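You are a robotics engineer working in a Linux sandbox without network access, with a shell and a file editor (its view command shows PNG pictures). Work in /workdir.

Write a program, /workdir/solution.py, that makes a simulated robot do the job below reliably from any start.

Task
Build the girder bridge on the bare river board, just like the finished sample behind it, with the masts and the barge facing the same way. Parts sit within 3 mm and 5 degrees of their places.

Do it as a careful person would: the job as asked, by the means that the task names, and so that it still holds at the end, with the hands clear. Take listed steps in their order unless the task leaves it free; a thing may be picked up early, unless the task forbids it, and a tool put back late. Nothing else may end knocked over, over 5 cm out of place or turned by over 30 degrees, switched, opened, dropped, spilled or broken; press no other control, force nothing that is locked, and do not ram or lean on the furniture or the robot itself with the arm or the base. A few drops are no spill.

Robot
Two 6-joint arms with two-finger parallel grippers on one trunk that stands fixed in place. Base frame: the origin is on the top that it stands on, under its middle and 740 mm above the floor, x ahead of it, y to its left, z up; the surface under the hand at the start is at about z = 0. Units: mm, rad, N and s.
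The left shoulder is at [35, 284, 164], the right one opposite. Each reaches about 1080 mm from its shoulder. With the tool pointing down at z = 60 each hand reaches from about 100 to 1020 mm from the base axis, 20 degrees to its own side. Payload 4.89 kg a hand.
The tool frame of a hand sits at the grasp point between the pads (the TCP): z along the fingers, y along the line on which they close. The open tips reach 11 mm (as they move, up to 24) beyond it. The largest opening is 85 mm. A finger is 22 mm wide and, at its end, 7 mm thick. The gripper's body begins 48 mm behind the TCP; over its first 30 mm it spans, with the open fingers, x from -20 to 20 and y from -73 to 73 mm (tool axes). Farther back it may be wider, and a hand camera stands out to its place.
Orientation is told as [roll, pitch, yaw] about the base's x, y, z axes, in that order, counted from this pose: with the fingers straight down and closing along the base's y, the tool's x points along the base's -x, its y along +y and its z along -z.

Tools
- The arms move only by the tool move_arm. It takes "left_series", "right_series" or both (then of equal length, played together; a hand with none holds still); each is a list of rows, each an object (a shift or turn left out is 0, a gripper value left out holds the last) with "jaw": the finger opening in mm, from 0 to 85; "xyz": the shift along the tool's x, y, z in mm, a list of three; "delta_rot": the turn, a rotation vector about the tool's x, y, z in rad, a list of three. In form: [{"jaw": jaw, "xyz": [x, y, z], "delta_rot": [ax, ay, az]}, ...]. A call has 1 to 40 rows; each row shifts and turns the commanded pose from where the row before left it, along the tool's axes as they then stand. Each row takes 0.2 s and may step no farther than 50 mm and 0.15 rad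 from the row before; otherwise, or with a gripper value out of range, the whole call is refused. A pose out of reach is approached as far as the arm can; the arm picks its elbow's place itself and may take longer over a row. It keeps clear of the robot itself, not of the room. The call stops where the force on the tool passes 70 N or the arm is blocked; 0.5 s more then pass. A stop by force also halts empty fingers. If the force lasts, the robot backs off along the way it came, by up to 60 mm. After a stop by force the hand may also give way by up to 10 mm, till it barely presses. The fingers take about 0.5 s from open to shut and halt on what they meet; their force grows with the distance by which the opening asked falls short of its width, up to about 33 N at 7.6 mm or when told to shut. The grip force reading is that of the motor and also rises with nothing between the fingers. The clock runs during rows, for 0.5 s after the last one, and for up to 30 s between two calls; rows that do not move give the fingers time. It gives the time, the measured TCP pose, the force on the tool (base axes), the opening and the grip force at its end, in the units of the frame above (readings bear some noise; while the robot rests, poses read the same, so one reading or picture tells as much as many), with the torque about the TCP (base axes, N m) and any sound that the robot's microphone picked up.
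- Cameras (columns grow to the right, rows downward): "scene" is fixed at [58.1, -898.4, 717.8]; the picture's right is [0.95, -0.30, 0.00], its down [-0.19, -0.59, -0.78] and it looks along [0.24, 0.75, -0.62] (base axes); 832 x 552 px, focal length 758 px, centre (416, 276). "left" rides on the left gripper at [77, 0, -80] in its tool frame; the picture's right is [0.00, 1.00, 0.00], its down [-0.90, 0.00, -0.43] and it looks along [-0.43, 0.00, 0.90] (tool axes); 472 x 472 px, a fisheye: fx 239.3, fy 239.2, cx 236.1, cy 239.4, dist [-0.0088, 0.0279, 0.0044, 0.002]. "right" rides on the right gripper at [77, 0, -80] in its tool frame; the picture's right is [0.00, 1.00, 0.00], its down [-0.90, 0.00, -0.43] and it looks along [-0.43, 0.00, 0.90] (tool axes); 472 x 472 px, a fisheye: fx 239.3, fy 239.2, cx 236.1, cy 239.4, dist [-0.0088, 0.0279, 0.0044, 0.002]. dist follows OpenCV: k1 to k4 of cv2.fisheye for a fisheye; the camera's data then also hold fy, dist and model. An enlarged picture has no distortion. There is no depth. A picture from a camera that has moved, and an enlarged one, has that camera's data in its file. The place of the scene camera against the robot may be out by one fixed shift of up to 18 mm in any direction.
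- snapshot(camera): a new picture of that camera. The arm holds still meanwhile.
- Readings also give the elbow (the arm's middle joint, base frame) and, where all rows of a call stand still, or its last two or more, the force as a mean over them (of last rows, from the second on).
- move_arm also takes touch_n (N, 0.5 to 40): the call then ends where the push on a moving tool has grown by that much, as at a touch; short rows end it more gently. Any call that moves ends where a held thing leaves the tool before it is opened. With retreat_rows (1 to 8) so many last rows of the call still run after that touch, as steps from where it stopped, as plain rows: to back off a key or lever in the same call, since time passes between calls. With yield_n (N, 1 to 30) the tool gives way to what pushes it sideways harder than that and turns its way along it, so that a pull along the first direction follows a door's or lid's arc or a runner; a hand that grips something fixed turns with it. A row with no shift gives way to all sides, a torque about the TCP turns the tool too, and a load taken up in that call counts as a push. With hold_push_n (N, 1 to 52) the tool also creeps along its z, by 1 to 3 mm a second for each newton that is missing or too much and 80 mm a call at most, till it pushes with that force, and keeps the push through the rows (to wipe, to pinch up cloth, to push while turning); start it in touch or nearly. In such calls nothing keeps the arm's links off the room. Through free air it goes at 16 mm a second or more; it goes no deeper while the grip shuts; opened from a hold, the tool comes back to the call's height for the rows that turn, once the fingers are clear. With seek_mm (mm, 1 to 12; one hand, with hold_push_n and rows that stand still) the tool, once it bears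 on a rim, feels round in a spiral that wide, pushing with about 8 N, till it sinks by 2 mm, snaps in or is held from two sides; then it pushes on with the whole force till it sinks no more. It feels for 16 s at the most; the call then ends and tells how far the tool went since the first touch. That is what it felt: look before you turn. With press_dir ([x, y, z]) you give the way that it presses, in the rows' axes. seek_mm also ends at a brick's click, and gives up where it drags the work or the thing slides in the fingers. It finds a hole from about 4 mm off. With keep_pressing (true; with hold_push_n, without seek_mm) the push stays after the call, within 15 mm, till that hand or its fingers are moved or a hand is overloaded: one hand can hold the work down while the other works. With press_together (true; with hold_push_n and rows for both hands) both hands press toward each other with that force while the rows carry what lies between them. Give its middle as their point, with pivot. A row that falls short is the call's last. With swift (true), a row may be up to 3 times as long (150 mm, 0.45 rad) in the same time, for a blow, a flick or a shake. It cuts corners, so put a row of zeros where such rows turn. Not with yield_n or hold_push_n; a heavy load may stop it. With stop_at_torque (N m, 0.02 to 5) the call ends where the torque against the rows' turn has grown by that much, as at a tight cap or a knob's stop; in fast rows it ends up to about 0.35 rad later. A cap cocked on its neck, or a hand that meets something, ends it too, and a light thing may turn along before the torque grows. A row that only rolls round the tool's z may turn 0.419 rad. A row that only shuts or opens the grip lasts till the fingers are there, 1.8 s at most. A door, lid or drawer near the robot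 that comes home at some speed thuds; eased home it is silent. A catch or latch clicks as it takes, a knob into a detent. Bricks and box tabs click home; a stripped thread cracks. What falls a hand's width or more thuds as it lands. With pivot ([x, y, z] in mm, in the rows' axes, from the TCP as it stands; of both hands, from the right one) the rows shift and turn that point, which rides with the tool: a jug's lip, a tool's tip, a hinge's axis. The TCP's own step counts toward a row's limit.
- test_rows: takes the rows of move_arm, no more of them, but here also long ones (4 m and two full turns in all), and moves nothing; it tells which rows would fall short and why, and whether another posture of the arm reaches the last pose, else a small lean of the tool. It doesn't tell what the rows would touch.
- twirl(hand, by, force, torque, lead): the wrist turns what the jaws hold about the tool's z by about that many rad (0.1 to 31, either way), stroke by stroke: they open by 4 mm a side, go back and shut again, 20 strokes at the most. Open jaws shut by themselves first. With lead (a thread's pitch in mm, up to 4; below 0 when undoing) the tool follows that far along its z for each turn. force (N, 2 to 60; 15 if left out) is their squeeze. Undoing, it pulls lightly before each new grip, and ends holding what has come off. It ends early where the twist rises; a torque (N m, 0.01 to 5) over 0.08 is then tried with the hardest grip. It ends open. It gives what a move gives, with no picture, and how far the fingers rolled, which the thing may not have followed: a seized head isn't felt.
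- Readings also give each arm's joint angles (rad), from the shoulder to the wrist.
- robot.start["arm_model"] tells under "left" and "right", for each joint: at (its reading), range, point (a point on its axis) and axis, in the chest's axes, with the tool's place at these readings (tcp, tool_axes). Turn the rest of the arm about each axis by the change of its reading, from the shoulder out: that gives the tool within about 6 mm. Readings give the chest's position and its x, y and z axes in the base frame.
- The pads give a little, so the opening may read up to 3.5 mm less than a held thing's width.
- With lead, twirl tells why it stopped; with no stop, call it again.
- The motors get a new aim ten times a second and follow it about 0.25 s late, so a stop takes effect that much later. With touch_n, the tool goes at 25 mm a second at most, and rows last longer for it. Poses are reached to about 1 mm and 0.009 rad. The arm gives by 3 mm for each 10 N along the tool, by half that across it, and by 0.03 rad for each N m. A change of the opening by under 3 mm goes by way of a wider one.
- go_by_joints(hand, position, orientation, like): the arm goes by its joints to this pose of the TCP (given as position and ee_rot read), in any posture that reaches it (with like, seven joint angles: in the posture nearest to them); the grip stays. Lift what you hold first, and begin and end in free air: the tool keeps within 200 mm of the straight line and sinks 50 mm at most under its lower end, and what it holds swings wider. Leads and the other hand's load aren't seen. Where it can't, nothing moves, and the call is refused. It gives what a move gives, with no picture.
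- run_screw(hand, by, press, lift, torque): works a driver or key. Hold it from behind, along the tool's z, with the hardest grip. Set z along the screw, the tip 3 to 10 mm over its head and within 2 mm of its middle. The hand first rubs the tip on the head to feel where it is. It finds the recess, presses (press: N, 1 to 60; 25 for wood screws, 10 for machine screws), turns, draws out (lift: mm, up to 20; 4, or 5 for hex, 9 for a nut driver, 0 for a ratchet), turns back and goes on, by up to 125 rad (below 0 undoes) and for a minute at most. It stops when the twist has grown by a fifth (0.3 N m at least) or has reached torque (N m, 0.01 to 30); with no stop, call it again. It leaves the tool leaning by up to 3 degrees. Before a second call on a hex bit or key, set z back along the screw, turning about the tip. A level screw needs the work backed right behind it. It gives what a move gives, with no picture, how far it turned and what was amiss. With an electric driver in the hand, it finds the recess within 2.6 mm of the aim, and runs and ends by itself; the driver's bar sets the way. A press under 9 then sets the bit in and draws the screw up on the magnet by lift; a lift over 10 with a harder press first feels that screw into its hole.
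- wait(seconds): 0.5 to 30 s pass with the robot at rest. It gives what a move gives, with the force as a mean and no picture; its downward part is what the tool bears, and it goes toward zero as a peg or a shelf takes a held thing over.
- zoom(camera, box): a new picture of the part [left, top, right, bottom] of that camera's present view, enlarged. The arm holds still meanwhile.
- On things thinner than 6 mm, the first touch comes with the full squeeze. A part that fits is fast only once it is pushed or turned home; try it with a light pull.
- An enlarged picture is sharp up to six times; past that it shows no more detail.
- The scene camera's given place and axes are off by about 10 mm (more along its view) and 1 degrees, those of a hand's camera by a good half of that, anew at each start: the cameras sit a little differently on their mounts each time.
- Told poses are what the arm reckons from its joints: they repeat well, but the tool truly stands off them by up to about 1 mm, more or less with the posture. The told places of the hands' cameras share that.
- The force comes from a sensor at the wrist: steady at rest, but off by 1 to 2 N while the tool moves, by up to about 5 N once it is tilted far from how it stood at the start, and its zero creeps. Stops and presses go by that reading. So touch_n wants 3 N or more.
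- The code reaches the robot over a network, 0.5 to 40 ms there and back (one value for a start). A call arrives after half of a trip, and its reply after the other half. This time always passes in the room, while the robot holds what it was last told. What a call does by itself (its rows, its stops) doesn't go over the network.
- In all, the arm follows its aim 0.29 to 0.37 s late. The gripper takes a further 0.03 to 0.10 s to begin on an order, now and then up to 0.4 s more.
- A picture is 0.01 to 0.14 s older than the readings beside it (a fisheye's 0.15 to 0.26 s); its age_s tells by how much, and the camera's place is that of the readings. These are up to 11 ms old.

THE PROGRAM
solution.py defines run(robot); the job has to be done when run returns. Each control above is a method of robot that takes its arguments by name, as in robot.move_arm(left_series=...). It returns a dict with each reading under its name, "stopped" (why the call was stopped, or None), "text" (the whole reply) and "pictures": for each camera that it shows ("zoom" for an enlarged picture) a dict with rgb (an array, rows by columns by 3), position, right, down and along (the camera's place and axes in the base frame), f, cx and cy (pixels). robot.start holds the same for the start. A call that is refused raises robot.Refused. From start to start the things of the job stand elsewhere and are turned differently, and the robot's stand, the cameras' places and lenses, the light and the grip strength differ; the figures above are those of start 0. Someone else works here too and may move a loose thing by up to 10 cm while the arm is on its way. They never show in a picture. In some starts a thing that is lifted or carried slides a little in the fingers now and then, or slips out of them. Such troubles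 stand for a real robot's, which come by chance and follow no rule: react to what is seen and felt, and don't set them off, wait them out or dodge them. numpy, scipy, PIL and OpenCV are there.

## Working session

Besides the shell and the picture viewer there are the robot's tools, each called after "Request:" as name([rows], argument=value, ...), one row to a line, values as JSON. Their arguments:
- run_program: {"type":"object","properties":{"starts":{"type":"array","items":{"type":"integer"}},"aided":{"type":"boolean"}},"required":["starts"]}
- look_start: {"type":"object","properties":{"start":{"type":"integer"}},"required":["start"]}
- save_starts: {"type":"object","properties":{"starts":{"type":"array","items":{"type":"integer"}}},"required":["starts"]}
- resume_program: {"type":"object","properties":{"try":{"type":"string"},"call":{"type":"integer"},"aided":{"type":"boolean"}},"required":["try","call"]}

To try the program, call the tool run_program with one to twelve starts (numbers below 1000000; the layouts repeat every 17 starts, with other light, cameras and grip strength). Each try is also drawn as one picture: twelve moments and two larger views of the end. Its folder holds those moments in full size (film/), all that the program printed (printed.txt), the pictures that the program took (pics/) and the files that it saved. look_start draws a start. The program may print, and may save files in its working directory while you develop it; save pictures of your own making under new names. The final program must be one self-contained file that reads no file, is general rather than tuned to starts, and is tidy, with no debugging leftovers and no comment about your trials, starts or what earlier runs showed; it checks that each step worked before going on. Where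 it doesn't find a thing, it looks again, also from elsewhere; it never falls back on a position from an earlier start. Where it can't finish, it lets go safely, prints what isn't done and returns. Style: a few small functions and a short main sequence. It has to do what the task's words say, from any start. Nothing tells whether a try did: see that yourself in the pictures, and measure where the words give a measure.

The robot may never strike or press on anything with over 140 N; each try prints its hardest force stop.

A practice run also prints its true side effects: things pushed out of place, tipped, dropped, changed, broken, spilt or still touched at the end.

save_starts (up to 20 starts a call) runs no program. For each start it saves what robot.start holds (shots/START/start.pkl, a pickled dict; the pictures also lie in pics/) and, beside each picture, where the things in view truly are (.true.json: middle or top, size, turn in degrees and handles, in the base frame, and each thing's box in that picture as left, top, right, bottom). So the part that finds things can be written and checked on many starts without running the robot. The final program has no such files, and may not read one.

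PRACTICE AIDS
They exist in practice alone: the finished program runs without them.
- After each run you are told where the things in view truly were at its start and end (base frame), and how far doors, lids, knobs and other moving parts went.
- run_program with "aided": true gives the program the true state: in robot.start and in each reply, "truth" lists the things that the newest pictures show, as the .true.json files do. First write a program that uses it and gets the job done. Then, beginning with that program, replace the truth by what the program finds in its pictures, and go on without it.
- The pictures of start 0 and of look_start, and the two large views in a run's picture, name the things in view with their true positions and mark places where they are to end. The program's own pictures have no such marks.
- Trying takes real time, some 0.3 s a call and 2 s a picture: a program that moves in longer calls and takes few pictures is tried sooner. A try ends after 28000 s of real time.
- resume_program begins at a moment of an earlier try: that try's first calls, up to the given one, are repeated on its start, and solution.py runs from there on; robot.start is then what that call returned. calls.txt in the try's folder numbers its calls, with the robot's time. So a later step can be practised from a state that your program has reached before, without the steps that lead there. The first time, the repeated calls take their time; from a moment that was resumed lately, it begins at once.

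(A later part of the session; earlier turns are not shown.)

Request:
run_program(starts=[68,69,70,71,72,74,78,80,83,84,73,75])

```text
start 68: the program ran to its end; ended at 1307 s after 754 calls; force stops 0; side effects: none; picture: runs/021_start68/film.png
truly, at the start (base frame, mm): stone pier middle [489.0, -89.0, 26.0], turned 169.0 degrees; red barge middle [484.0, -284.0, 10.0], turned 96.0 degrees; stone abutment middle [416.0, -344.0, 31.0], turned 125.0 degrees; track deck middle [404.0, -213.0, 9.0], turned -78.0 degrees; green top brace middle [523.0, -478.0, 5.0], turned 129.0 degrees; catenary mast middle [469.0, 11.0, 43.0], turned -46.0 degrees; green side girder middle [159.0, -267.0, 35.0], turned -91.0 degrees; green side girder middle [316.0, -384.0, 35.0], turned 84.0 degrees; stone abutment middle [388.0, 296.0, 31.0], turned -8.0 degrees; track deck middle [398.0, 122.0, 9.0], turned -91.0 degrees; green top brace middle [96.0, 121.0, 5.0], turned -37.0 degrees; catenary mast middle [504.0, 101.0, 43.0], turned 1.0 degrees; green side girder middle [267.0, 251.0, 35.0], turned -99.0 degrees; green side girder middle [322.0, 271.0, 35.0], turned 91.0 degrees; river board middle [279.0, -50.0, 10.0], turned -90.0 degrees
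truly, at the end (base frame, mm): stone pier middle [285.0, -50.0, 38.0], turned 90.0 degrees; red barge middle [231.0, 14.0, 22.0], turned 90.0 degrees; stone abutment middle [285.0, -210.0, 43.0], turned -90.0 degrees; track deck middle [286.0, -125.0, 65.0], turned -90.0 degrees; green top brace middle [286.0, -125.0, 133.0], turned 90.0 degrees; catenary mast middle [297.0, -220.0, 109.0], turned -90.0 degrees; green side girder middle [255.0, 26.0, 101.0], turned -90.0 degrees; green side girder middle [256.0, -125.0, 101.0], turned -90.0 degrees; stone abutment middle [285.0, 110.0, 43.0], turned 90.0 degrees; track deck middle [285.0, 26.0, 65.0], turned -90.0 degrees; green top brace middle [285.0, 26.0, 133.0], turned -90.0 degrees; catenary mast middle [274.0, 120.0, 109.0], turned 90.0 degrees; green side girder middle [316.0, -125.0, 101.0], turned 90.0 degrees; green side girder middle [315.0, 26.0, 101.0], turned 90.0 degrees
The bridge is built.

start 69: the program ran to its end; ended at 1936 s after 1098 calls; force stops 0; side effects: none; picture: runs/021_start69/film.png
truly, at the start (base frame, mm): stone pier middle [456.0, 2.0, 26.0], turned -129.0 degrees; red barge middle [531.0, -135.0, 10.0], turned -111.0 degrees; stone abutment middle [154.0, -194.0, 31.0], turned -154.0 degrees; track deck middle [555.0, -301.0, 9.0], turned -91.0 degrees; green top brace middle [328.0, -338.0, 5.0], turned -157.0 degrees; catenary mast middle [556.0, 95.0, 43.0], turned -85.0 degrees; green side girder middle [225.0, -289.0, 35.0], turned -98.0 degrees; green side girder middle [422.0, -280.0, 35.0], turned 90.0 degrees; stone abutment middle [612.0, 237.0, 31.0], turned -151.0 degrees; track deck middle [450.0, 175.0, 9.0], turned -82.0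 degrees; green top brace middle [461.0, 341.0, 5.0], turned 113.0 degrees; catenary mast middle [524.0, 166.0, 43.0], turned -112.0 degrees; green side girder middle [186.0, 291.0, 35.0], turned 77.0 degrees; green side girder middle [318.0, 346.0, 35.0], turned 93.0 degrees; river board middle [329.0, 0.0, 10.0], turned -90.0 degrees; black headlamp middle [456.0, 527.0, 10.0], turned 160.0 degrees
truly, at the end (base frame, mm): stone pier middle [340.0, -2.0, 38.0], turned -91.0 degrees; red barge middle [287.0, 64.0, 22.0], turned 89.0 degrees; stone abutment middle [337.0, -162.0, 43.0], turned -91.0 degrees; track deck middle [339.0, -77.0, 65.0], turned -91.0 degrees; green top brace middle [342.0, 74.0, 133.0], turned -91.0 degrees; catenary mast middle [349.0, -172.0, 109.0], turned -91.0 degrees; green side girder middle [309.0, -77.0, 101.0], turned -91.0 degrees; green side girder middle [369.0, -78.0, 101.0], turned 89.0 degrees; stone abutment middle [343.0, 158.0, 43.0], turned 90.0 degrees; track deck middle [342.0, 74.0, 65.0], turned -91.0 degrees; green top brace middle [339.0, -77.0, 133.0], turned 89.0 degrees; catenary mast middle [331.0, 168.0, 109.0], turned 90.0 degrees; green side girder middle [312.0, 74.0, 101.0], turned -91.0 degrees; green side girder middle [372.0, 73.0, 101.0], turned 89.0 degrees
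Setback: the barge does not sit in its place.
Setback: the left arm stopped: stopped in row 12 (left hand): the held thing left the tool; the commanded pose is now the measured one.
Setback: the left arm stopped: stopped in row 27 (left hand): the held thing left the tool; the commanded pose is now the measured one.
The bridge is built.

start 70: the program ran to its end; ended at 1782 s after 993 calls; force stops 0; side effects: none; picture: runs/021_start70/film.png
truly, at the start (base frame, mm): stone pier middle [165.0, 41.0, 26.0], turned 128.0 degrees; red barge middle [482.0, -189.0, 10.0], turned -67.0 degrees; stone abutment middle [464.0, -27.0, 31.0], turned -6.0 degrees; track deck middle [525.0, -328.0, 9.0], turned -34.0 degrees; green top brace middle [118.0, -176.0, 5.0], turned 54.0 degrees; catenary mast middle [551.0, 108.0, 43.0], turned -78.0 degrees; green side girder middle [308.0, -290.0, 35.0], turned -105.0 degrees; green side girder middle [385.0, -317.0, 35.0], turned -72.0 degrees; stone abutment middle [448.0, 79.0, 31.0], turned -143.0 degrees; track deck middle [587.0, 282.0, 9.0], turned -17.0 degrees; green top brace middle [405.0, 452.0, 5.0], turned -87.0 degrees; catenary mast middle [437.0, 272.0, 43.0], turned -137.0 degrees; green side girder middle [183.0, 301.0, 35.0], turned -130.0 degrees; green side girder middle [304.0, 294.0, 35.0], turned 94.0 degrees; black headlamp middle [456.0, 527.0, 10.0], turned 160.0 degrees; river board middle [329.0, 0.0, 10.0], turned -90.0 degrees
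truly, at the end (base frame, mm): stone pier middle [335.0, 0.0, 38.0], turned 90.0 degrees; red barge middle [281.0, 64.0, 22.0], turned 90.0 degrees; stone abutment middle [335.0, -160.0, 43.0], turned -90.0 degrees; track deck middle [335.0, -75.0, 65.0], turned -90.0 degrees; green top brace middle [336.0, -76.0, 133.0], turned 90.0 degrees; catenary mast middle [323.0, 170.0, 109.0], turned 90.0 degrees; green side girder middle [365.0, -75.0, 101.0], turned 90.0 degrees; green side girder middle [305.0, -75.0, 101.0], turned -90.0 degrees; stone abutment middle [335.0, 160.0, 43.0], turned 90.0 degrees; track deck middle [336.0, 75.0, 65.0], turned -90.0 degrees; green top brace middle [336.0, 75.0, 133.0], turned -90.0 degrees; catenary mast middle [347.0, -170.0, 109.0], turned -90.0 degrees; green side girder middle [305.0, 75.0, 101.0], turned -90.0 degrees; green side girder middle [366.0, 75.0, 101.0], turned 90.0 degrees
Setback: the deck is no longer there.
Setback: the left arm stopped: stopped in row 20 (left hand): the held thing left the tool; the commanded pose is now the measured one.
Setback: the left arm stopped: stopped in row 24 (left hand): the held thing left the tool; the commanded pose is now the measured one.
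The bridge is built.

start 71: the program ran to its end; ended at 1481 s after 850 calls; force stops 0; side effects: none; picture: runs/021_start71/film.png
truly, at the start (base frame, mm): stone pier middle [471.0, 4.0, 26.0], turned -80.0 degrees; red barge middle [557.0, -85.0, 10.0], turned -87.0 degrees; stone abutment middle [569.0, -355.0, 31.0], turned 119.0 degrees; track deck middle [459.0, -152.0, 9.0], turned -79.0 degrees; green top brace middle [436.0, -402.0, 5.0], turned 47.0 degrees; catenary mast middle [547.0, -18.0, 43.0], turned 88.0 degrees; green side girder middle [215.0, -300.0, 35.0], turned -121.0 degrees; green side girder middle [326.0, -305.0, 35.0], turned 77.0 degrees; stone abutment middle [526.0, 292.0, 31.0], turned 83.0 degrees; track deck middle [457.0, 129.0, 9.0], turned -90.0 degrees; green top brace middle [410.0, 310.0, 5.0], turned -91.0 degrees; catenary mast middle [521.0, 61.0, 43.0], turned -104.0 degrees; green side girder middle [189.0, 202.0, 35.0], turned -83.0 degrees; green side girder middle [341.0, 329.0, 35.0], turned 86.0 degrees; river board middle [329.0, 0.0, 10.0], turned -90.0 degrees; black headlamp middle [456.0, 527.0, 10.0], turned 160.0 degrees
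truly, at the end (base frame, mm): stone pier middle [335.0, 0.0, 38.0], turned -90.0 degrees; red barge middle [281.0, 65.0, 22.0], turned 90.0 degrees; stone abutment middle [335.0, -160.0, 43.0], turned -90.0 degrees; track deck middle [335.0, -75.0, 65.0], turned -90.0 degrees; green top brace middle [336.0, 76.0, 133.0], turned 90.0 degrees; catenary mast middle [324.0, 170.0, 109.0], turned 90.0 degrees; green side girder middle [306.0, 76.0, 101.0], turned -90.0 degrees; green side girder middle [305.0, -75.0, 101.0], turned -90.0 degrees; stone abutment middle [335.0, 160.0, 43.0], turned 90.0 degrees; track deck middle [336.0, 75.0, 65.0], turned -90.0 degrees; green top brace middle [336.0, -76.0, 133.0], turned -90.0 degrees; catenary mast middle [347.0, -169.0, 109.0], turned -90.0 degrees; green side girder middle [366.0, -75.0, 101.0], turned 90.0 degrees; green side girder middle [366.0, 76.0, 101.0], turned 90.0 degrees
Setback: the left arm stopped: stopped in row 29 (left hand): the held thing left the tool; the commanded pose is now the measured one.
The bridge is built.

start 72: the program ran to its end; ended at 1305 s after 763 calls; force stops 0; side effects: none; picture: runs/021_start72/film.png
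truly, at the start (base frame, mm): stone pier middle [452.0, -353.0, 26.0], turned -166.0 degrees; red barge middle [544.0, -238.0, 10.0], turned -51.0 degrees; stone abutment middle [579.0, -322.0, 31.0], turned -25.0 degrees; track deck middle [450.0, -190.0, 9.0], turned -79.0 degrees; green top brace middle [482.0, -523.0, 5.0], turned -1.0 degrees; catenary mast middle [514.0, 17.0, 43.0], turned -83.0 degrees; green side girder middle [310.0, -452.0, 35.0], turned -83.0 degrees; green side girder middle [391.0, -392.0, 35.0], turned 100.0 degrees; stone abutment middle [491.0, -64.0, 31.0], turned -100.0 degrees; track deck middle [593.0, 223.0, 9.0], turned -12.0 degrees; green top brace middle [460.0, 338.0, 5.0], turned -143.0 degrees; catenary mast middle [486.0, 70.0, 43.0], turned -153.0 degrees; green side girder middle [229.0, 152.0, 35.0], turned 80.0 degrees; green side girder middle [337.0, 190.0, 35.0], turned 91.0 degrees; river board middle [329.0, -100.0, 10.0], turned -90.0 degrees
truly, at the end (base frame, mm): stone pier middle [335.0, -100.0, 38.0], turned -90.0 degrees; red barge middle [281.0, -36.0, 22.0], turned 90.0 degrees; stone abutment middle [335.0, 60.0, 43.0], turned 90.0 degrees; track deck middle [335.0, -25.0, 65.0], turned -90.0 degrees; green top brace middle [336.0, -175.0, 133.0], turned -90.0 degrees; catenary mast middle [347.0, -270.0, 109.0], turned -90.0 degrees; green side girder middle [366.0, -175.0, 101.0], turned 90.0 degrees; green side girder middle [305.0, -175.0, 101.0], turned -90.0 degrees; stone abutment middle [336.0, -260.0, 43.0], turned -90.0 degrees; track deck middle [336.0, -175.0, 65.0], turned -90.0 degrees; green top brace middle [335.0, -25.0, 133.0], turned -90.0 degrees; catenary mast middle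 [324.0, 70.0, 109.0], turned 90.0 degrees; green side girder middle [305.0, -25.0, 101.0], turned -90.0 degrees; green side girder middle [366.0, -25.0, 101.0], turned 90.0 degrees
The bridge is built.

start 74: the program ran to its end; ended at 1396 s after 801 calls; force stops 0; side effects: none; picture: runs/021_start74/film.png
truly, at the start (base frame, mm): stone pier middle [507.0, -169.0, 26.0], turned -13.0 degrees; red barge middle [483.0, -679.0, 10.0], turned -156.0 degrees; stone abutment middle [141.0, -899.0, 31.0], turned 25.0 degrees; track deck middle [173.0, -722.0, 9.0], turned 76.0 degrees; green top brace middle [596.0, -836.0, 5.0], turned -70.0 degrees; catenary mast middle [557.0, -434.0, 43.0], turned 178.0 degrees; green side girder middle [288.0, -804.0, 35.0], turned -102.0 degrees; green side girder middle [413.0, -826.0, 35.0], turned 76.0 degrees; stone abutment middle [172.0, -210.0, 31.0], turned 103.0 degrees; track deck middle [471.0, -433.0, 9.0], turned -76.0 degrees; green top brace middle [470.0, -76.0, 5.0], turned -4.0 degrees; catenary mast middle [477.0, -300.0, 43.0], turned -142.0 degrees; green side girder middle [250.0, -206.0, 35.0], turned 100.0 degrees; green side girder middle [396.0, -198.0, 35.0], turned 77.0 degrees; black headlamp middle [456.0, 27.0, 10.0], turned 160.0 degrees; black headlamp middle [396.0, 35.0, 10.0], turned -160.0 degrees
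truly, at the end (base frame, mm): stone pier middle [335.0, -500.0, 38.0], turned -90.0 degrees; red barge middle [282.0, -436.0, 22.0], turned 90.0 degrees; stone abutment middle [335.0, -660.0, 43.0], turned -90.0 degrees; track deck middle [336.0, -576.0, 65.0], turned 90.0 degrees; green top brace middle [336.0, -576.0, 133.0], turned -90.0 degrees; catenary mast middle [347.0, -670.0, 109.0], turned -90.0 degrees; green side girder middle [305.0, -576.0, 101.0], turned -90.0 degrees; green side girder middle [366.0, -576.0, 101.0], turned 90.0 degrees; stone abutment middle [335.0, -340.0, 43.0], turned 90.0 degrees; track deck middle [336.0, -425.0, 65.0], turned -90.0 degrees; green top brace middle [336.0, -426.0, 133.0], turned -90.0 degrees; catenary mast middle [323.0, -330.0, 109.0], turned 90.0 degrees; green side girder middle [366.0, -425.0, 101.0], turned 90.0 degrees; green side girder middle [306.0, -425.0, 101.0], turned -90.0 degrees
Setback: the abutment is no longer there.
The bridge is built.

start 78: the program ran to its end; ended at 2068 s after 1162 calls; force stops 0; side effects: none; picture: runs/021_start78/film.png
truly, at the start (base frame, mm): stone pier middle [189.0, 90.0, 26.0], turned 92.0 degrees; red barge middle [508.0, 3.0, 10.0], turned -98.0 degrees; stone abutment middle [485.0, -202.0, 31.0], turned -73.0 degrees; track deck middle [441.0, -70.0, 9.0], turned -96.0 degrees; green top brace middle [477.0, -342.0, 5.0], turned 152.0 degrees; catenary mast middle [441.0, 155.0, 43.0], turned -57.0 degrees; green side girder middle [240.0, -242.0, 35.0], turned -127.0 degrees; green side girder middle [336.0, -186.0, 35.0], turned 86.0 degrees; stone abutment middle [167.0, 160.0, 31.0], turned -130.0 degrees; track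 deck middle [546.0, 408.0, 9.0], turned 24.0 degrees; green top brace middle [314.0, 506.0, 5.0], turned 87.0 degrees; catenary mast middle [438.0, 209.0, 43.0], turned 70.0 degrees; green side girder middle [189.0, 376.0, 35.0], turned -120.0 degrees; green side girder middle [401.0, 384.0, 35.0], turned 77.0 degrees; black headlamp middle [456.0, 627.0, 10.0], turned 160.0 degrees; black headlamp middle [396.0, 635.0, 10.0], turned -160.0 degrees
truly, at the end (base frame, mm): stone pier middle [335.0, 99.0, 38.0], turned 90.0 degrees; red barge middle [281.0, 164.0, 22.0], turned 90.0 degrees; stone abutment middle [335.0, -61.0, 43.0], turned -90.0 degrees; track deck middle [336.0, 24.0, 65.0], turned -90.0 degrees; green top brace middle [336.0, 23.0, 133.0], turned 90.0 degrees; catenary mast middle [347.0, -70.0, 109.0], turned -91.0 degrees; green side girder middle [306.0, 23.0, 101.0], turned -90.0 degrees; green side girder middle [366.0, 24.0, 101.0], turned 90.0 degrees; stone abutment middle [335.0, 259.0, 43.0], turned 90.0 degrees; track deck middle [336.0, 174.0, 65.0], turned 90.0 degrees; green top brace middle [336.0, 174.0, 133.0], turned 90.0 degrees; catenary mast middle [324.0, 269.0, 109.0], turned 90.0 degrees; green side girder middle [306.0, 174.0, 101.0], turned -90.0 degrees; green side girder middle [366.0, 174.0, 101.0], turned 90.0 degrees
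truly, parts that move: door turns from 0 (shut) to 100 (open) degrees: 0 at the start, 0 to 0 on the way, 0 at the end
Setback: the left arm stopped: stopped in row 9 (left hand): the held thing left the tool; the commanded pose is now the measured one.
Setback: the left arm stopped: stopped in row 16 (left hand): the held thing left the tool; the commanded pose is now the measured one.
Setback: the girder faces another way than it seemed to.
Setback: the girder faces another way than it seemed to.
The bridge is built.

start 80: the program ran to its end; ended at 1529 s after 883 calls; force stops 0; side effects: none; picture: runs/021_start80/film.png
truly, at the start (base frame, mm): stone pier middle [465.0, 251.0, 26.0], turned 157.0 degrees; red barge middle [542.0, -158.0, 10.0], turned -36.0 degrees; stone abutment middle [481.0, -2.0, 31.0], turned 172.0 degrees; track deck middle [443.0, -128.0, 9.0], turned -94.0 degrees; green top brace middle [546.0, -274.0, 5.0], turned -53.0 degrees; catenary mast middle [549.0, 90.0, 43.0], turned -54.0 degrees; green side girder middle [199.0, -230.0, 35.0], turned 63.0 degrees; green side girder middle [397.0, -298.0, 35.0], turned 129.0 degrees; stone abutment middle [562.0, 287.0, 31.0], turned 25.0 degrees; track deck middle [455.0, 125.0, 9.0], turned -92.0 degrees; green top brace middle [551.0, 415.0, 5.0], turned 13.0 degrees; catenary mast middle [538.0, 196.0, 43.0], turned -96.0 degrees; green side girder middle [253.0, 296.0, 35.0], turned -130.0 degrees; green side girder middle [385.0, 327.0, 35.0], turned 71.0 degrees; black headlamp middle [456.0, 527.0, 10.0], turned 160.0 degrees; black headlamp middle [396.0, 535.0, 10.0], turned -160.0 degrees
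truly, at the end (base frame, mm): stone pier middle [331.0, 0.0, 38.0], turned 91.0 degrees; red barge middle [276.0, 64.0, 22.0], turned 90.0 degrees; stone abutment middle [334.0, -160.0, 43.0], turned -89.0 degrees; track deck middle [330.0, 75.0, 65.0], turned -89.0 degrees; green top brace middle [332.0, -76.0, 133.0], turned -89.0 degrees; catenary mast middle [346.0, -170.0, 109.0], turned -89.0 degrees; green side girder middle [302.0, -77.0, 101.0], turned -88.0 degrees; green side girder middle [362.0, -75.0, 101.0], turned 92.0 degrees; stone abutment middle [328.0, 160.0, 43.0], turned 91.0 degrees; track deck middle [332.0, -76.0, 65.0], turned -88.0 degrees; green top brace middle [330.0, 75.0, 133.0], turned 91.0 degrees; catenary mast middle [317.0, 170.0, 109.0], turned 91.0 degrees; green side girder middle [300.0, 75.0, 101.0], turned -89.0 degrees; green side girder middle [360.0, 76.0, 101.0], turned 91.0 degrees
Setback: the barge does not sit in its place.
Setback: the left arm stopped: stopped in row 11 (left hand): the held thing left the tool; the commanded pose is now the measured one.
The bridge is built.

start 83: the program ran to its end; ended at 1482 s after 851 calls; force stops 0; side effects: none; picture: runs/021_start83/film.png
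truly, at the start (base frame, mm): stone pier middle [537.0, -16.0, 26.0], turned -12.0 degrees; red barge middle [553.0, -111.0, 10.0], turned -99.0 degrees; stone abutment middle [134.0, -212.0, 31.0], turned -102.0 degrees; track deck middle [467.0, -114.0, 9.0], turned -92.0 degrees; green top brace middle [647.0, -288.0, 5.0], turned -91.0 degrees; catenary mast middle [535.0, 135.0, 43.0], turned -38.0 degrees; green side girder middle [290.0, -342.0, 35.0], turned -61.0 degrees; green side girder middle [418.0, -288.0, 35.0], turned 122.0 degrees; stone abutment middle [292.0, 447.0, 31.0], turned 132.0 degrees; track deck middle [508.0, 341.0, 9.0], turned 111.0 degrees; green top brace middle [189.0, 290.0, 5.0], turned -8.0 degrees; catenary mast middle [485.0, 79.0, 43.0], turned -160.0 degrees; green side girder middle [304.0, 285.0, 35.0], turned -75.0 degrees; green side girder middle [383.0, 333.0, 35.0], turned 104.0 degrees; black headlamp middle [456.0, 527.0, 10.0], turned 160.0 degrees; river board middle [329.0, 0.0, 10.0], turned -90.0 degrees
truly, at the end (base frame, mm): stone pier middle [336.0, 0.0, 38.0], turned -90.0 degrees; red barge middle [282.0, 64.0, 22.0], turned 90.0 degrees; stone abutment middle [336.0, -160.0, 43.0], turned -90.0 degrees; track deck middle [336.0, -75.0, 65.0], turned -90.0 degrees; green top brace middle [337.0, 76.0, 133.0], turned -90.0 degrees; catenary mast middle [324.0, 170.0, 109.0], turned 90.0 degrees; green side girder middle [306.0, 76.0, 101.0], turned -90.0 degrees; green side girder middle [306.0, -75.0, 101.0], turned -90.0 degrees; stone abutment middle [336.0, 160.0, 43.0], turned 90.0 degrees; track deck middle [336.0, 75.0, 65.0], turned 90.0 degrees; green top brace middle [336.0, -75.0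, 133.0], turned -90.0 degrees; catenary mast middle [348.0, -169.0, 109.0], turned -90.0 degrees; green side girder middle [367.0, -75.0, 101.0], turned 90.0 degrees; green side girder middle [367.0, 75.0, 101.0], turned 90.0 degrees
Setback: the left arm stopped: stopped in row 14 (left hand): the held thing left the tool; the commanded pose is now the measured one.
The bridge is built.

start 84: the program ran to its end; ended at 1854 s after 1105 calls; force stops 0; side effects: none; picture: runs/021_start84/film.png
truly, at the start (base frame, mm): stone pier middle [176.0, 162.0, 26.0], turned -57.0 degrees; red barge middle [544.0, -20.0, 10.0], turned -64.0 degrees; stone abutment middle [498.0, -448.0, 31.0], turned -127.0 degrees; track deck middle [457.0, -61.0, 9.0], turned -83.0 degrees; green top brace middle [462.0, -233.0, 5.0], turned -87.0 degrees; catenary mast middle [463.0, 146.0, 43.0], turned 67.0 degrees; green side girder middle [179.0, -321.0, 35.0], turned -83.0 degrees; green side girder middle [350.0, -357.0, 35.0], turned -100.0 degrees; stone abutment middle [215.0, 349.0, 31.0], turned -36.0 degrees; track deck middle [556.0, 293.0, 9.0], turned 28.0 degrees; green top brace middle [541.0, 449.0, 5.0], turned -142.0 degrees; catenary mast middle [528.0, 116.0, 43.0], turned -129.0 degrees; green side girder middle [315.0, 333.0, 35.0], turned -95.0 degrees; green side girder middle [395.0, 334.0, 35.0], turned 82.0 degrees; river board middle [329.0, 0.0, 10.0], turned -90.0 degrees; black headlamp middle [456.0, 527.0, 10.0], turned 160.0 degrees
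truly, at the end (base frame, mm): stone pier middle [335.0, 0.0, 38.0], turned -90.0 degrees; red barge middle [281.0, 65.0, 22.0], turned 90.0 degrees; stone abutment middle [335.0, -160.0, 43.0], turned -90.0 degrees; track deck middle [336.0, -75.0, 65.0], turned -90.0 degrees; green top brace middle [336.0, -76.0, 133.0], turned -90.0 degrees; catenary mast middle [323.0, 170.0, 109.0], turned 90.0 degrees; green side girder middle [306.0, 76.0, 101.0], turned -90.0 degrees; green side girder middle [306.0, -76.0, 101.0], turned -90.0 degrees; stone abutment middle [335.0, 160.0, 43.0], turned 90.0 degrees; track deck middle [336.0, 76.0, 65.0], turned 90.0 degrees; green top brace middle [336.0, 76.0, 133.0], turned -90.0 degrees; catenary mast middle [347.0, -170.0, 109.0], turned -90.0 degrees; green side girder middle [366.0, -76.0, 101.0], turned 90.0 degrees; green side girder middle [366.0, 76.0, 101.0], turned 90.0 degrees
Setback: the deck is no longer there.
Setback: the left hand does not get to the deck.
Setback: the left arm stopped: stopped in row 25 (left hand): the held thing left the tool; the commanded pose is now the measured one.
Setback: the girder faces another way than it seemed to.
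Setback: the left arm stopped: stopped in row 21 (left hand): the held thing left the tool; the commanded pose is now the measured one.
The bridge is built.

start 73: the program ran to its end; ended at 1369 s after 781 calls; force stops 0; side effects: none; picture: runs/021_start73/film.png
truly, at the start (base frame, mm): stone pier middle [550.0, -207.0, 26.0], turned -119.0 degrees; red barge middle [529.0, -100.0, 10.0], turned -96.0 degrees; stone abutment middle [521.0, -411.0, 31.0], turned 84.0 degrees; track deck middle [459.0, -80.0, 9.0], turned -99.0 degrees; green top brace middle [408.0, -476.0, 5.0], turned -1.0 degrees; catenary mast middle [528.0, 88.0, 43.0], turned 84.0 degrees; green side girder middle [243.0, -303.0, 35.0], turned -104.0 degrees; green side girder middle [401.0, -278.0, 35.0], turned -109.0 degrees; stone abutment middle [649.0, 265.0, 31.0], turned -42.0 degrees; track deck middle [440.0, 150.0, 9.0], turned -92.0 degrees; green top brace middle [477.0, 409.0, 5.0], turned 107.0 degrees; catenary mast middle [521.0, 208.0, 43.0], turned -150.0 degrees; green side girder middle [209.0, 250.0, 35.0], turned -119.0 degrees; green side girder middle [339.0, 322.0, 35.0], turned 90.0 degrees; river board middle [329.0, 0.0, 10.0], turned -90.0 degrees; black headlamp middle [456.0, 527.0, 10.0], turned 160.0 degrees
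truly, at the end (base frame, mm): stone pier middle [335.0, 0.0, 38.0], turned -90.0 degrees; red barge middle [281.0, 64.0, 22.0], turned 90.0 degrees; stone abutment middle [335.0, -160.0, 43.0], turned -90.0 degrees; track deck middle [335.0, -76.0, 65.0], turned -90.0 degrees; green top brace middle [336.0, 76.0, 133.0], turned -90.0 degrees; catenary mast middle [347.0, -170.0, 109.0], turned -90.0 degrees; green side girder middle [365.0, -76.0, 101.0], turned 90.0 degrees; green side girder middle [305.0, -76.0, 101.0], turned -90.0 degrees; stone abutment middle [335.0, 160.0, 43.0], turned 90.0 degrees; track deck middle [336.0, 75.0, 65.0], turned -90.0 degrees; green top brace middle [335.0, -76.0, 133.0], turned 90.0 degrees; catenary mast middle [323.0, 170.0, 109.0], turned 90.0 degrees; green side girder middle [306.0, 76.0, 101.0], turned -90.0 degrees; green side girder middle [366.0, 75.0, 101.0], turned 90.0 degrees
The bridge is built.

start 75: the program ran to its end; ended at 2348 s after 1213 calls; force stops 0; side effects: none; picture: runs/021_start75/film.png
truly, at the start (base frame, mm): stone pier middle [464.0, 335.0, 26.0], turned 47.0 degrees; red barge middle [456.0, -59.0, 10.0], turned -91.0 degrees; stone abutment middle [373.0, -214.0, 31.0], turned 1.0 degrees; track deck middle [345.0, -71.0, 9.0], turned -83.0 degrees; green top brace middle [462.0, -322.0, 5.0], turned 65.0 degrees; catenary mast middle [355.0, 229.0, 43.0], turned -8.0 degrees; green side girder middle [159.0, -269.0, 35.0], turned -73.0 degrees; green side girder middle [274.0, -286.0, 35.0], turned 74.0 degrees; stone abutment middle [371.0, 330.0, 31.0], turned -53.0 degrees; track deck middle [377.0, 100.0, 9.0], turned -94.0 degrees; green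 top brace middle [401.0, 492.0, 5.0], turned 145.0 degrees; catenary mast middle [403.0, 207.0, 43.0], turned -98.0 degrees; green side girder middle [79.0, 259.0, 35.0], turned -35.0 degrees; green side girder middle [232.0, 337.0, 35.0], turned 101.0 degrees; black headlamp middle [356.0, 577.0, 10.0], turned 160.0 degrees; black headlamp middle [296.0, 585.0, 10.0], turned -160.0 degrees
truly, at the end (base frame, mm): stone pier middle [235.0, 50.0, 38.0], turned 90.0 degrees; red barge middle [181.0, 114.0, 22.0], turned 90.0 degrees; stone abutment middle [235.0, -110.0, 43.0], turned -90.0 degrees; track deck middle [235.0, 126.0, 65.0], turned -90.0 degrees; green top brace middle [235.0, 126.0, 133.0], turned 90.0 degrees; catenary mast middle [246.0, -120.0, 109.0], turned -90.0 degrees; green side girder middle [205.0, 126.0, 101.0], turned -90.0 degrees; green side girder middle [205.0, -25.0, 101.0], turned -91.0 degrees; stone abutment middle [235.0, 210.0, 43.0], turned 90.0 degrees; track deck middle [235.0, -25.0, 65.0], turned -91.0 degrees; green top brace middle [235.0, -25.0, 133.0], turned 89.0 degrees; catenary mast middle [224.0, 220.0, 109.0], turned 91.0 degrees; green side girder middle [265.0, 126.0, 101.0], turned 90.0 degrees; green side girder middle [265.0, -26.0, 101.0], turned 89.0 degrees
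truly, parts that move: door turns from 0 (shut) to 100 (open) degrees: 0 at the start, 0 to 0 on the way, 0 at the end
Setback: the right arm stopped: stopped in row 8 (right hand): the held thing left the tool; the commanded pose is now the measured one.
Setback: the right arm stopped: stopped in row 8 (right hand): the held thing left the tool; the commanded pose is now the measured one.
Setback: the right arm stopped: stopped in row 19 (right hand): the held thing left the tool; the commanded pose is now the measured one.
Setback: the right arm stopped: stopped in row 15 (right hand): the held thing left the tool; the commanded pose is now the measured one.
The bridge is built.
```

```bash
cd /workdir; for r in 69 80; do echo == $r; grep -n -B22 -A25 "TROUBLE the barge" runs/021_start$r/log.txt | cut -c1-210; done
```

```text
== 69
99-[c300 v80 902s] pick barge right (531.4,-133.8,0.0,-111.3) cost 0 lean 0.0
100-[c306 v82 916s]   found (530.8,-133.0,0.8,-111.0) 0.87
101-[c309 v83 920s]   remeasure barge (530.8,-132.9,1.0,-110.9) 0.95
102-[c309 v83 920s]   remeasure barge (530.8,-132.9,1.0,-110.9) 0.9
103-[c313 v83 926s]   grip [ 0.19  0.13 -0.53  0.24 -0.12 -0.09] 18.0 [0.5 0.1 0.1]
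104-[c313 v83 926s]   bridge (328.4,-0.5,1.0,-90.0) 0.92
105-[c313 v83 926s]   remeasure river board (328.4,-0.7,1.1,-90.0) 0.92
106-[c316 v84 945s]   load [ 0.01 -0.12  0.15  0.05 -0.1   0.17] 0.92 15.71
107-[c316 v84 945s]   load [ 0.2  -0.12 -0.15  0.05 -0.09  0.17] 0.92 15.68
108-[c316 v84 945s]   load [ 0.17 -0.12 -0.04  0.05 -0.29  0.17] 0.92 15.99
109-[c316 v84 945s]   load [ 0.22 -0.12 -0.15  0.05 -0.24  0.18] 0.92 15.93
110-[c318 v85 950s]   load [ 0.01 -0.02 -0.02  0.08 -0.08  0.04] 0.92 16.03
111-[c318 v85 950s]   load [ 0.28 -0.03 -0.44  0.03 -0.04  0.04] 0.93 16.4
112-[c318 v85 951s]   load [ 0.27 -0.03 -0.4   0.03 -0.1   0.04] 0.93 16.4
113-[c318 v85 951s]   load [ 0.29 -0.04 -0.46  0.03 -0.05  0.04] 0.93 16.43
114-[c318 v85 951s]   bridge (328.3,-0.7,1.2,-90.0) 0.94
115-[c318 v85 951s]   remeasure river board (328.4,-0.7,1.2,-90.0) 0.93
116-[c321 v85 958s]   settled [-0.18 -0.24 10.51  0.05 -0.15 -0.1 ] [-0.2  0.3 -0.2]
117-[c322 v85 964s]   down [ 0.31 -0.26 -0.09 -0.18 -0.03 -0.1 ] [0.  1.2 1. ] True
118-[c327 v86 973s]   remeasure barge (278.0,61.8,13.0,88.7) 0.31
119-[c327 v86 973s]   placed [-0.  0.  0. -0.  0. -0.]
120-[c327 v86 973s]   lost barge (280.3,61.3,13.0,90.0)
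121:[c327 v86 973s] TROUBLE the barge does not sit in its place
122-[c359 v94 1035s]   bridge (333.1,-1.9,0.3,-91.0) 0.92
123-[c359 v94 1036s]   check pier 8 0.92 [ 0.07  0.17  0.22 -0.04]
124-[c359 v94 1037s]   check abutment 4 0.92 [ 0.03 -0.24 -0.   -0.29]
125-[c359 v94 1038s]   check abutment 4 0.92 [ 0.05  0.04 -0.04  0.35]
126-[c359 v94 1038s]   check deck 4 0.98 [ 0.46  0.19 -0.13  0.02]
127-[c359 v94 1038s]   check mast 1 0.77 [ 0.12 -0.31 -0.01 -0.79]
128-[c359 v94 1039s]   check mast 2 0.83 [-0.42 -0.03 -0.03  2.89]
129-[c379 v100 1083s]   check deck 1 0.96 [ 0.21  0.57 -0.1   0.11]
130-[c379 v100 1083s]   check mast 1 0.83 [-0.41  0.51  0.02  3.75]
131-[c379 v100 1083s]   check mast 2 0.83 [-0.33 -0.01  0.06  0.61]
132-[c379 v100 1088s]   tumbled (241.0,87.9,12.1,57.2 up [-0. -1. -0.]) 0.63 8 0.9
133-[c379 v100 1089s]   tumbled (241.9,88.2,14.8,-105.8 up [-0.06  0.94 -0.34]) 0.64 16 0.9
134-[c379 v100 1092s]   locate barge (278.3,64.6,10.2,-90.6 up [ 0.04 -0.06  1.  ]) 0.31 -0 (241.3,87.2,9.2,-139.7 up [ 0.    1.   -0.01]) 0.90 106 (241.3,87.2,9.2,-137.5 up [ 0.    1.   -0.01]) 0.90 106 (241.3
135-[c379 v100 1092s] checkpoint
136-[c380 v100 1100s] pick barge right (241.3,87.2,9.2,-139.7 up [ 0.    1.   -0.01]) cost 4.79 lean 0.01
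137-[c386 v102 1111s]   found (241.1,86.7,10.1,51.8 up [-0.    1.    0.01]) 0.77
138-[c389 v103 1115s]   remeasure barge (240.8,86.4,10.6,55.2 up [-0.    1.    0.01]) 0.81
139-[c389 v103 1115s]   remeasure barge (241.0,86.7,10.1,70.2 up [0.   1.   0.01]) 0.78
140-[c397 v103 1126s]   grip [ 0.05 -0.21 -0.12  0.31 -0.2  -0.08] 19.2 [-0.3  0.5 -0.1]
141-[c397 v103 1127s]   meeting (475.8,12.6,120.1,149.1 up [0.17 0.71 0.69]) 4.5
142-[c405 v104 1160s]   load [-0.   -0.48 -0.66  0.11  0.05 -0.4 ] 0.9 13.31
143-[c405 v104 1160s]   load [-0.15 -0.48 -0.47  0.1   0.02 -0.41] 0.9 13.28
144-[c405 v104 1160s]   load [-0.13 -0.48 -0.52  0.1   0.06 -0.41] 0.9 13.3
145-[c405 v104 1160s]   load [-0.24 -0.49 -0.32  0.09 -0.02 -0.41] 0.9 13.29
146-[c406 v105 1162s]   offered [-0.44 -0.7   0.82  0.06 -0.23 -0.24] 1.0
== 80
104-[c302 v80 943s] pick barge left (540.1,-156.4,0.0,-35.6) cost 0 lean 0.0
105-[c308 v82 954s]   found (540.2,-156.5,-0.8,-35.4) 0.87
106-[c311 v83 957s]   remeasure barge (540.3,-156.6,-0.6,-35.6) 0.95
107-[c311 v83 957s]   remeasure barge (540.3,-156.6,-0.8,-35.5) 0.89
108-[c320 v83 969s]   grip [ 0.15  0.24 -0.58 -0.12 -0.22  0.02] 18.0 [ 0.  -0.3  1.7]
109-[c320 v83 969s]   bridge (329.4,0.5,-0.5,-89.8) 0.9
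110-[c320 v83 969s]   remeasure river board (329.4,0.5,-0.5,-89.9) 0.87
111-[c324 v84 988s]   load [ 0.    0.03 -0.45 -0.07  0.03  0.01] 0.88 13.49
112-[c324 v84 988s]   load [ 0.11  0.03 -0.58 -0.07  0.05  0.01] 0.89 13.63
113-[c324 v84 988s]   load [ 0.12  0.04 -0.68 -0.06  0.19 -0.01] 0.88 13.44
114-[c324 v84 988s]   load [ 0.14  0.04 -0.76 -0.05  0.27  0.01] 0.88 13.37
115-[c326 v85 992s]   load [ 0.   -0.02  0.02 -0.05  0.05 -0.01] 0.88 13.5
116-[c326 v85 993s]   load [ 0.18 -0.02 -0.22 -0.06  0.1  -0.01] 0.89 13.89
117-[c326 v85 993s]   load [ 0.15 -0.02 -0.61 -0.07  0.82  0.01] 0.89 14.09
118-[c326 v85 993s]   load [ 0.2  -0.02 -0.69 -0.06  0.89  0.01] 0.89 14.4
119-[c326 v85 993s]   bridge (329.4,0.5,-0.5,-89.8) 0.91
120-[c326 v85 993s]   remeasure river board (329.4,0.5,-0.5,-89.9) 0.89
121-[c327 v85 996s]   settled [ 0.14  0.04 11.04 -0.06 -0.07  0.29] [-0.5 -0.4  0.1]
122-[c328 v85 1003s]   down [ 0.03  0.04  0.44 -0.06 -0.07  0.17] [-1.1 -0.8  0.8] True
123-[c333 v86 1010s]   remeasure barge (276.3,61.9,11.6,90.6) 0.89
124-[c333 v86 1010s]   placed [-0.46  4.97  0.13 -0.   -0.01  0.5 ]
125-[c333 v86 1010s]   lost barge (276.3,61.9,11.6,90.6)
126:[c333 v86 1010s] TROUBLE the barge does not sit in its place
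127-[c363 v94 1064s]   bridge (325.1,0.8,-0.9,-88.9) 0.91
128-[c363 v94 1064s]   check pier 8 0.93 [ 0.01 -0.25  0.17 -0.08]
129-[c363 v94 1064s]   check abutment 4 0.94 [ 0.08 -0.02 -0.13  0.02]
130-[c363 v94 1065s]   check abutment 4 0.94 [ 0.06  0.13 -0.05 -0.15]
131-[c363 v94 1065s]   check deck 4 0.98 [ 0.28 -0.19 -1.26  0.18]
132-[c363 v94 1066s]   check deck 4 0.98 [ 0.26 -0.09 -0.84  0.09]
133-[c363 v94 1066s]   check girder 1 0.9 [ 0.18 -0.16 -0.02  0.17]
134-[c363 v94 1066s]   check girder 1 0.8 [ 0.73 -0.84  0.    0.11]
135-[c363 v94 1066s]   check mast 1 0.85 [ 0.09 -0.83 -0.04  0.68]
136-[c363 v94 1066s]   check mast 3 0.78 [ 0.03  0.35 -0.33  0.5 ]
137-[c381 v100 1101s]   check deck 4 0.95 [ 0.24 -0.12 -0.82  0.05]
138-[c381 v100 1101s]   check mast 1 0.94 [ 0.2  -0.72 -0.07  3.95]
139-[c381 v100 1101s]   check mast 2 0.85 [ 0.42  0.2  -0.06 -0.66]
140-[c381 v100 1107s]   tumbled (281.5,62.8,19.2,-139.7 up [-0. -1.  0.]) 0.63 8 0.81
141-[c381 v100 1109s]   tumbled (281.4,62.9,18.9,-127.9 up [-0.06 -1.   -0.08]) 0.63 18 0.81
142-[c381 v100 1113s]   locate barge (276.3,62.0,11.9,90.6) 0.81 85 (276.3,62.0,11.9,90.6) 0.81 85 (276.3,62.0,11.9,90.6) 0.81 85 (276.3,62.0,11.9,90.6) 0.81 85
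143-[c381 v100 1113s] checkpoint
144-[c393 v103 1139s]   check deck 1 1.02 [ 0.43 -0.04 -0.07  0.16]
145-[c393 v103 1139s]   check deck 1 1.01 [-0.11  0.34 -0.01  0.05]
146-[c393 v103 1139s]   check mast 1 0.86 [ 0.   -0.16 -0.    0.3 ]
147-[c393 v103 1139s]   check mast 1 0.86 [ 0.56 -0.09 -0.   -1.59]
148-[c393 v103 1139s] pick deck left (454.8,125.8,0.0,88.0) cost 0 lean 0.0
149-[c399 v105 1148s]   found (454.8,125.2,-0.6,88.1) 0.95
150-[c402 v106 1152s]   remeasure deck (454.9,125.1,-0.4,88.1) 0.98
151-[c402 v106 1152s]   remeasure deck (454.9,125.2,-0.6,88.1) 0.96
```

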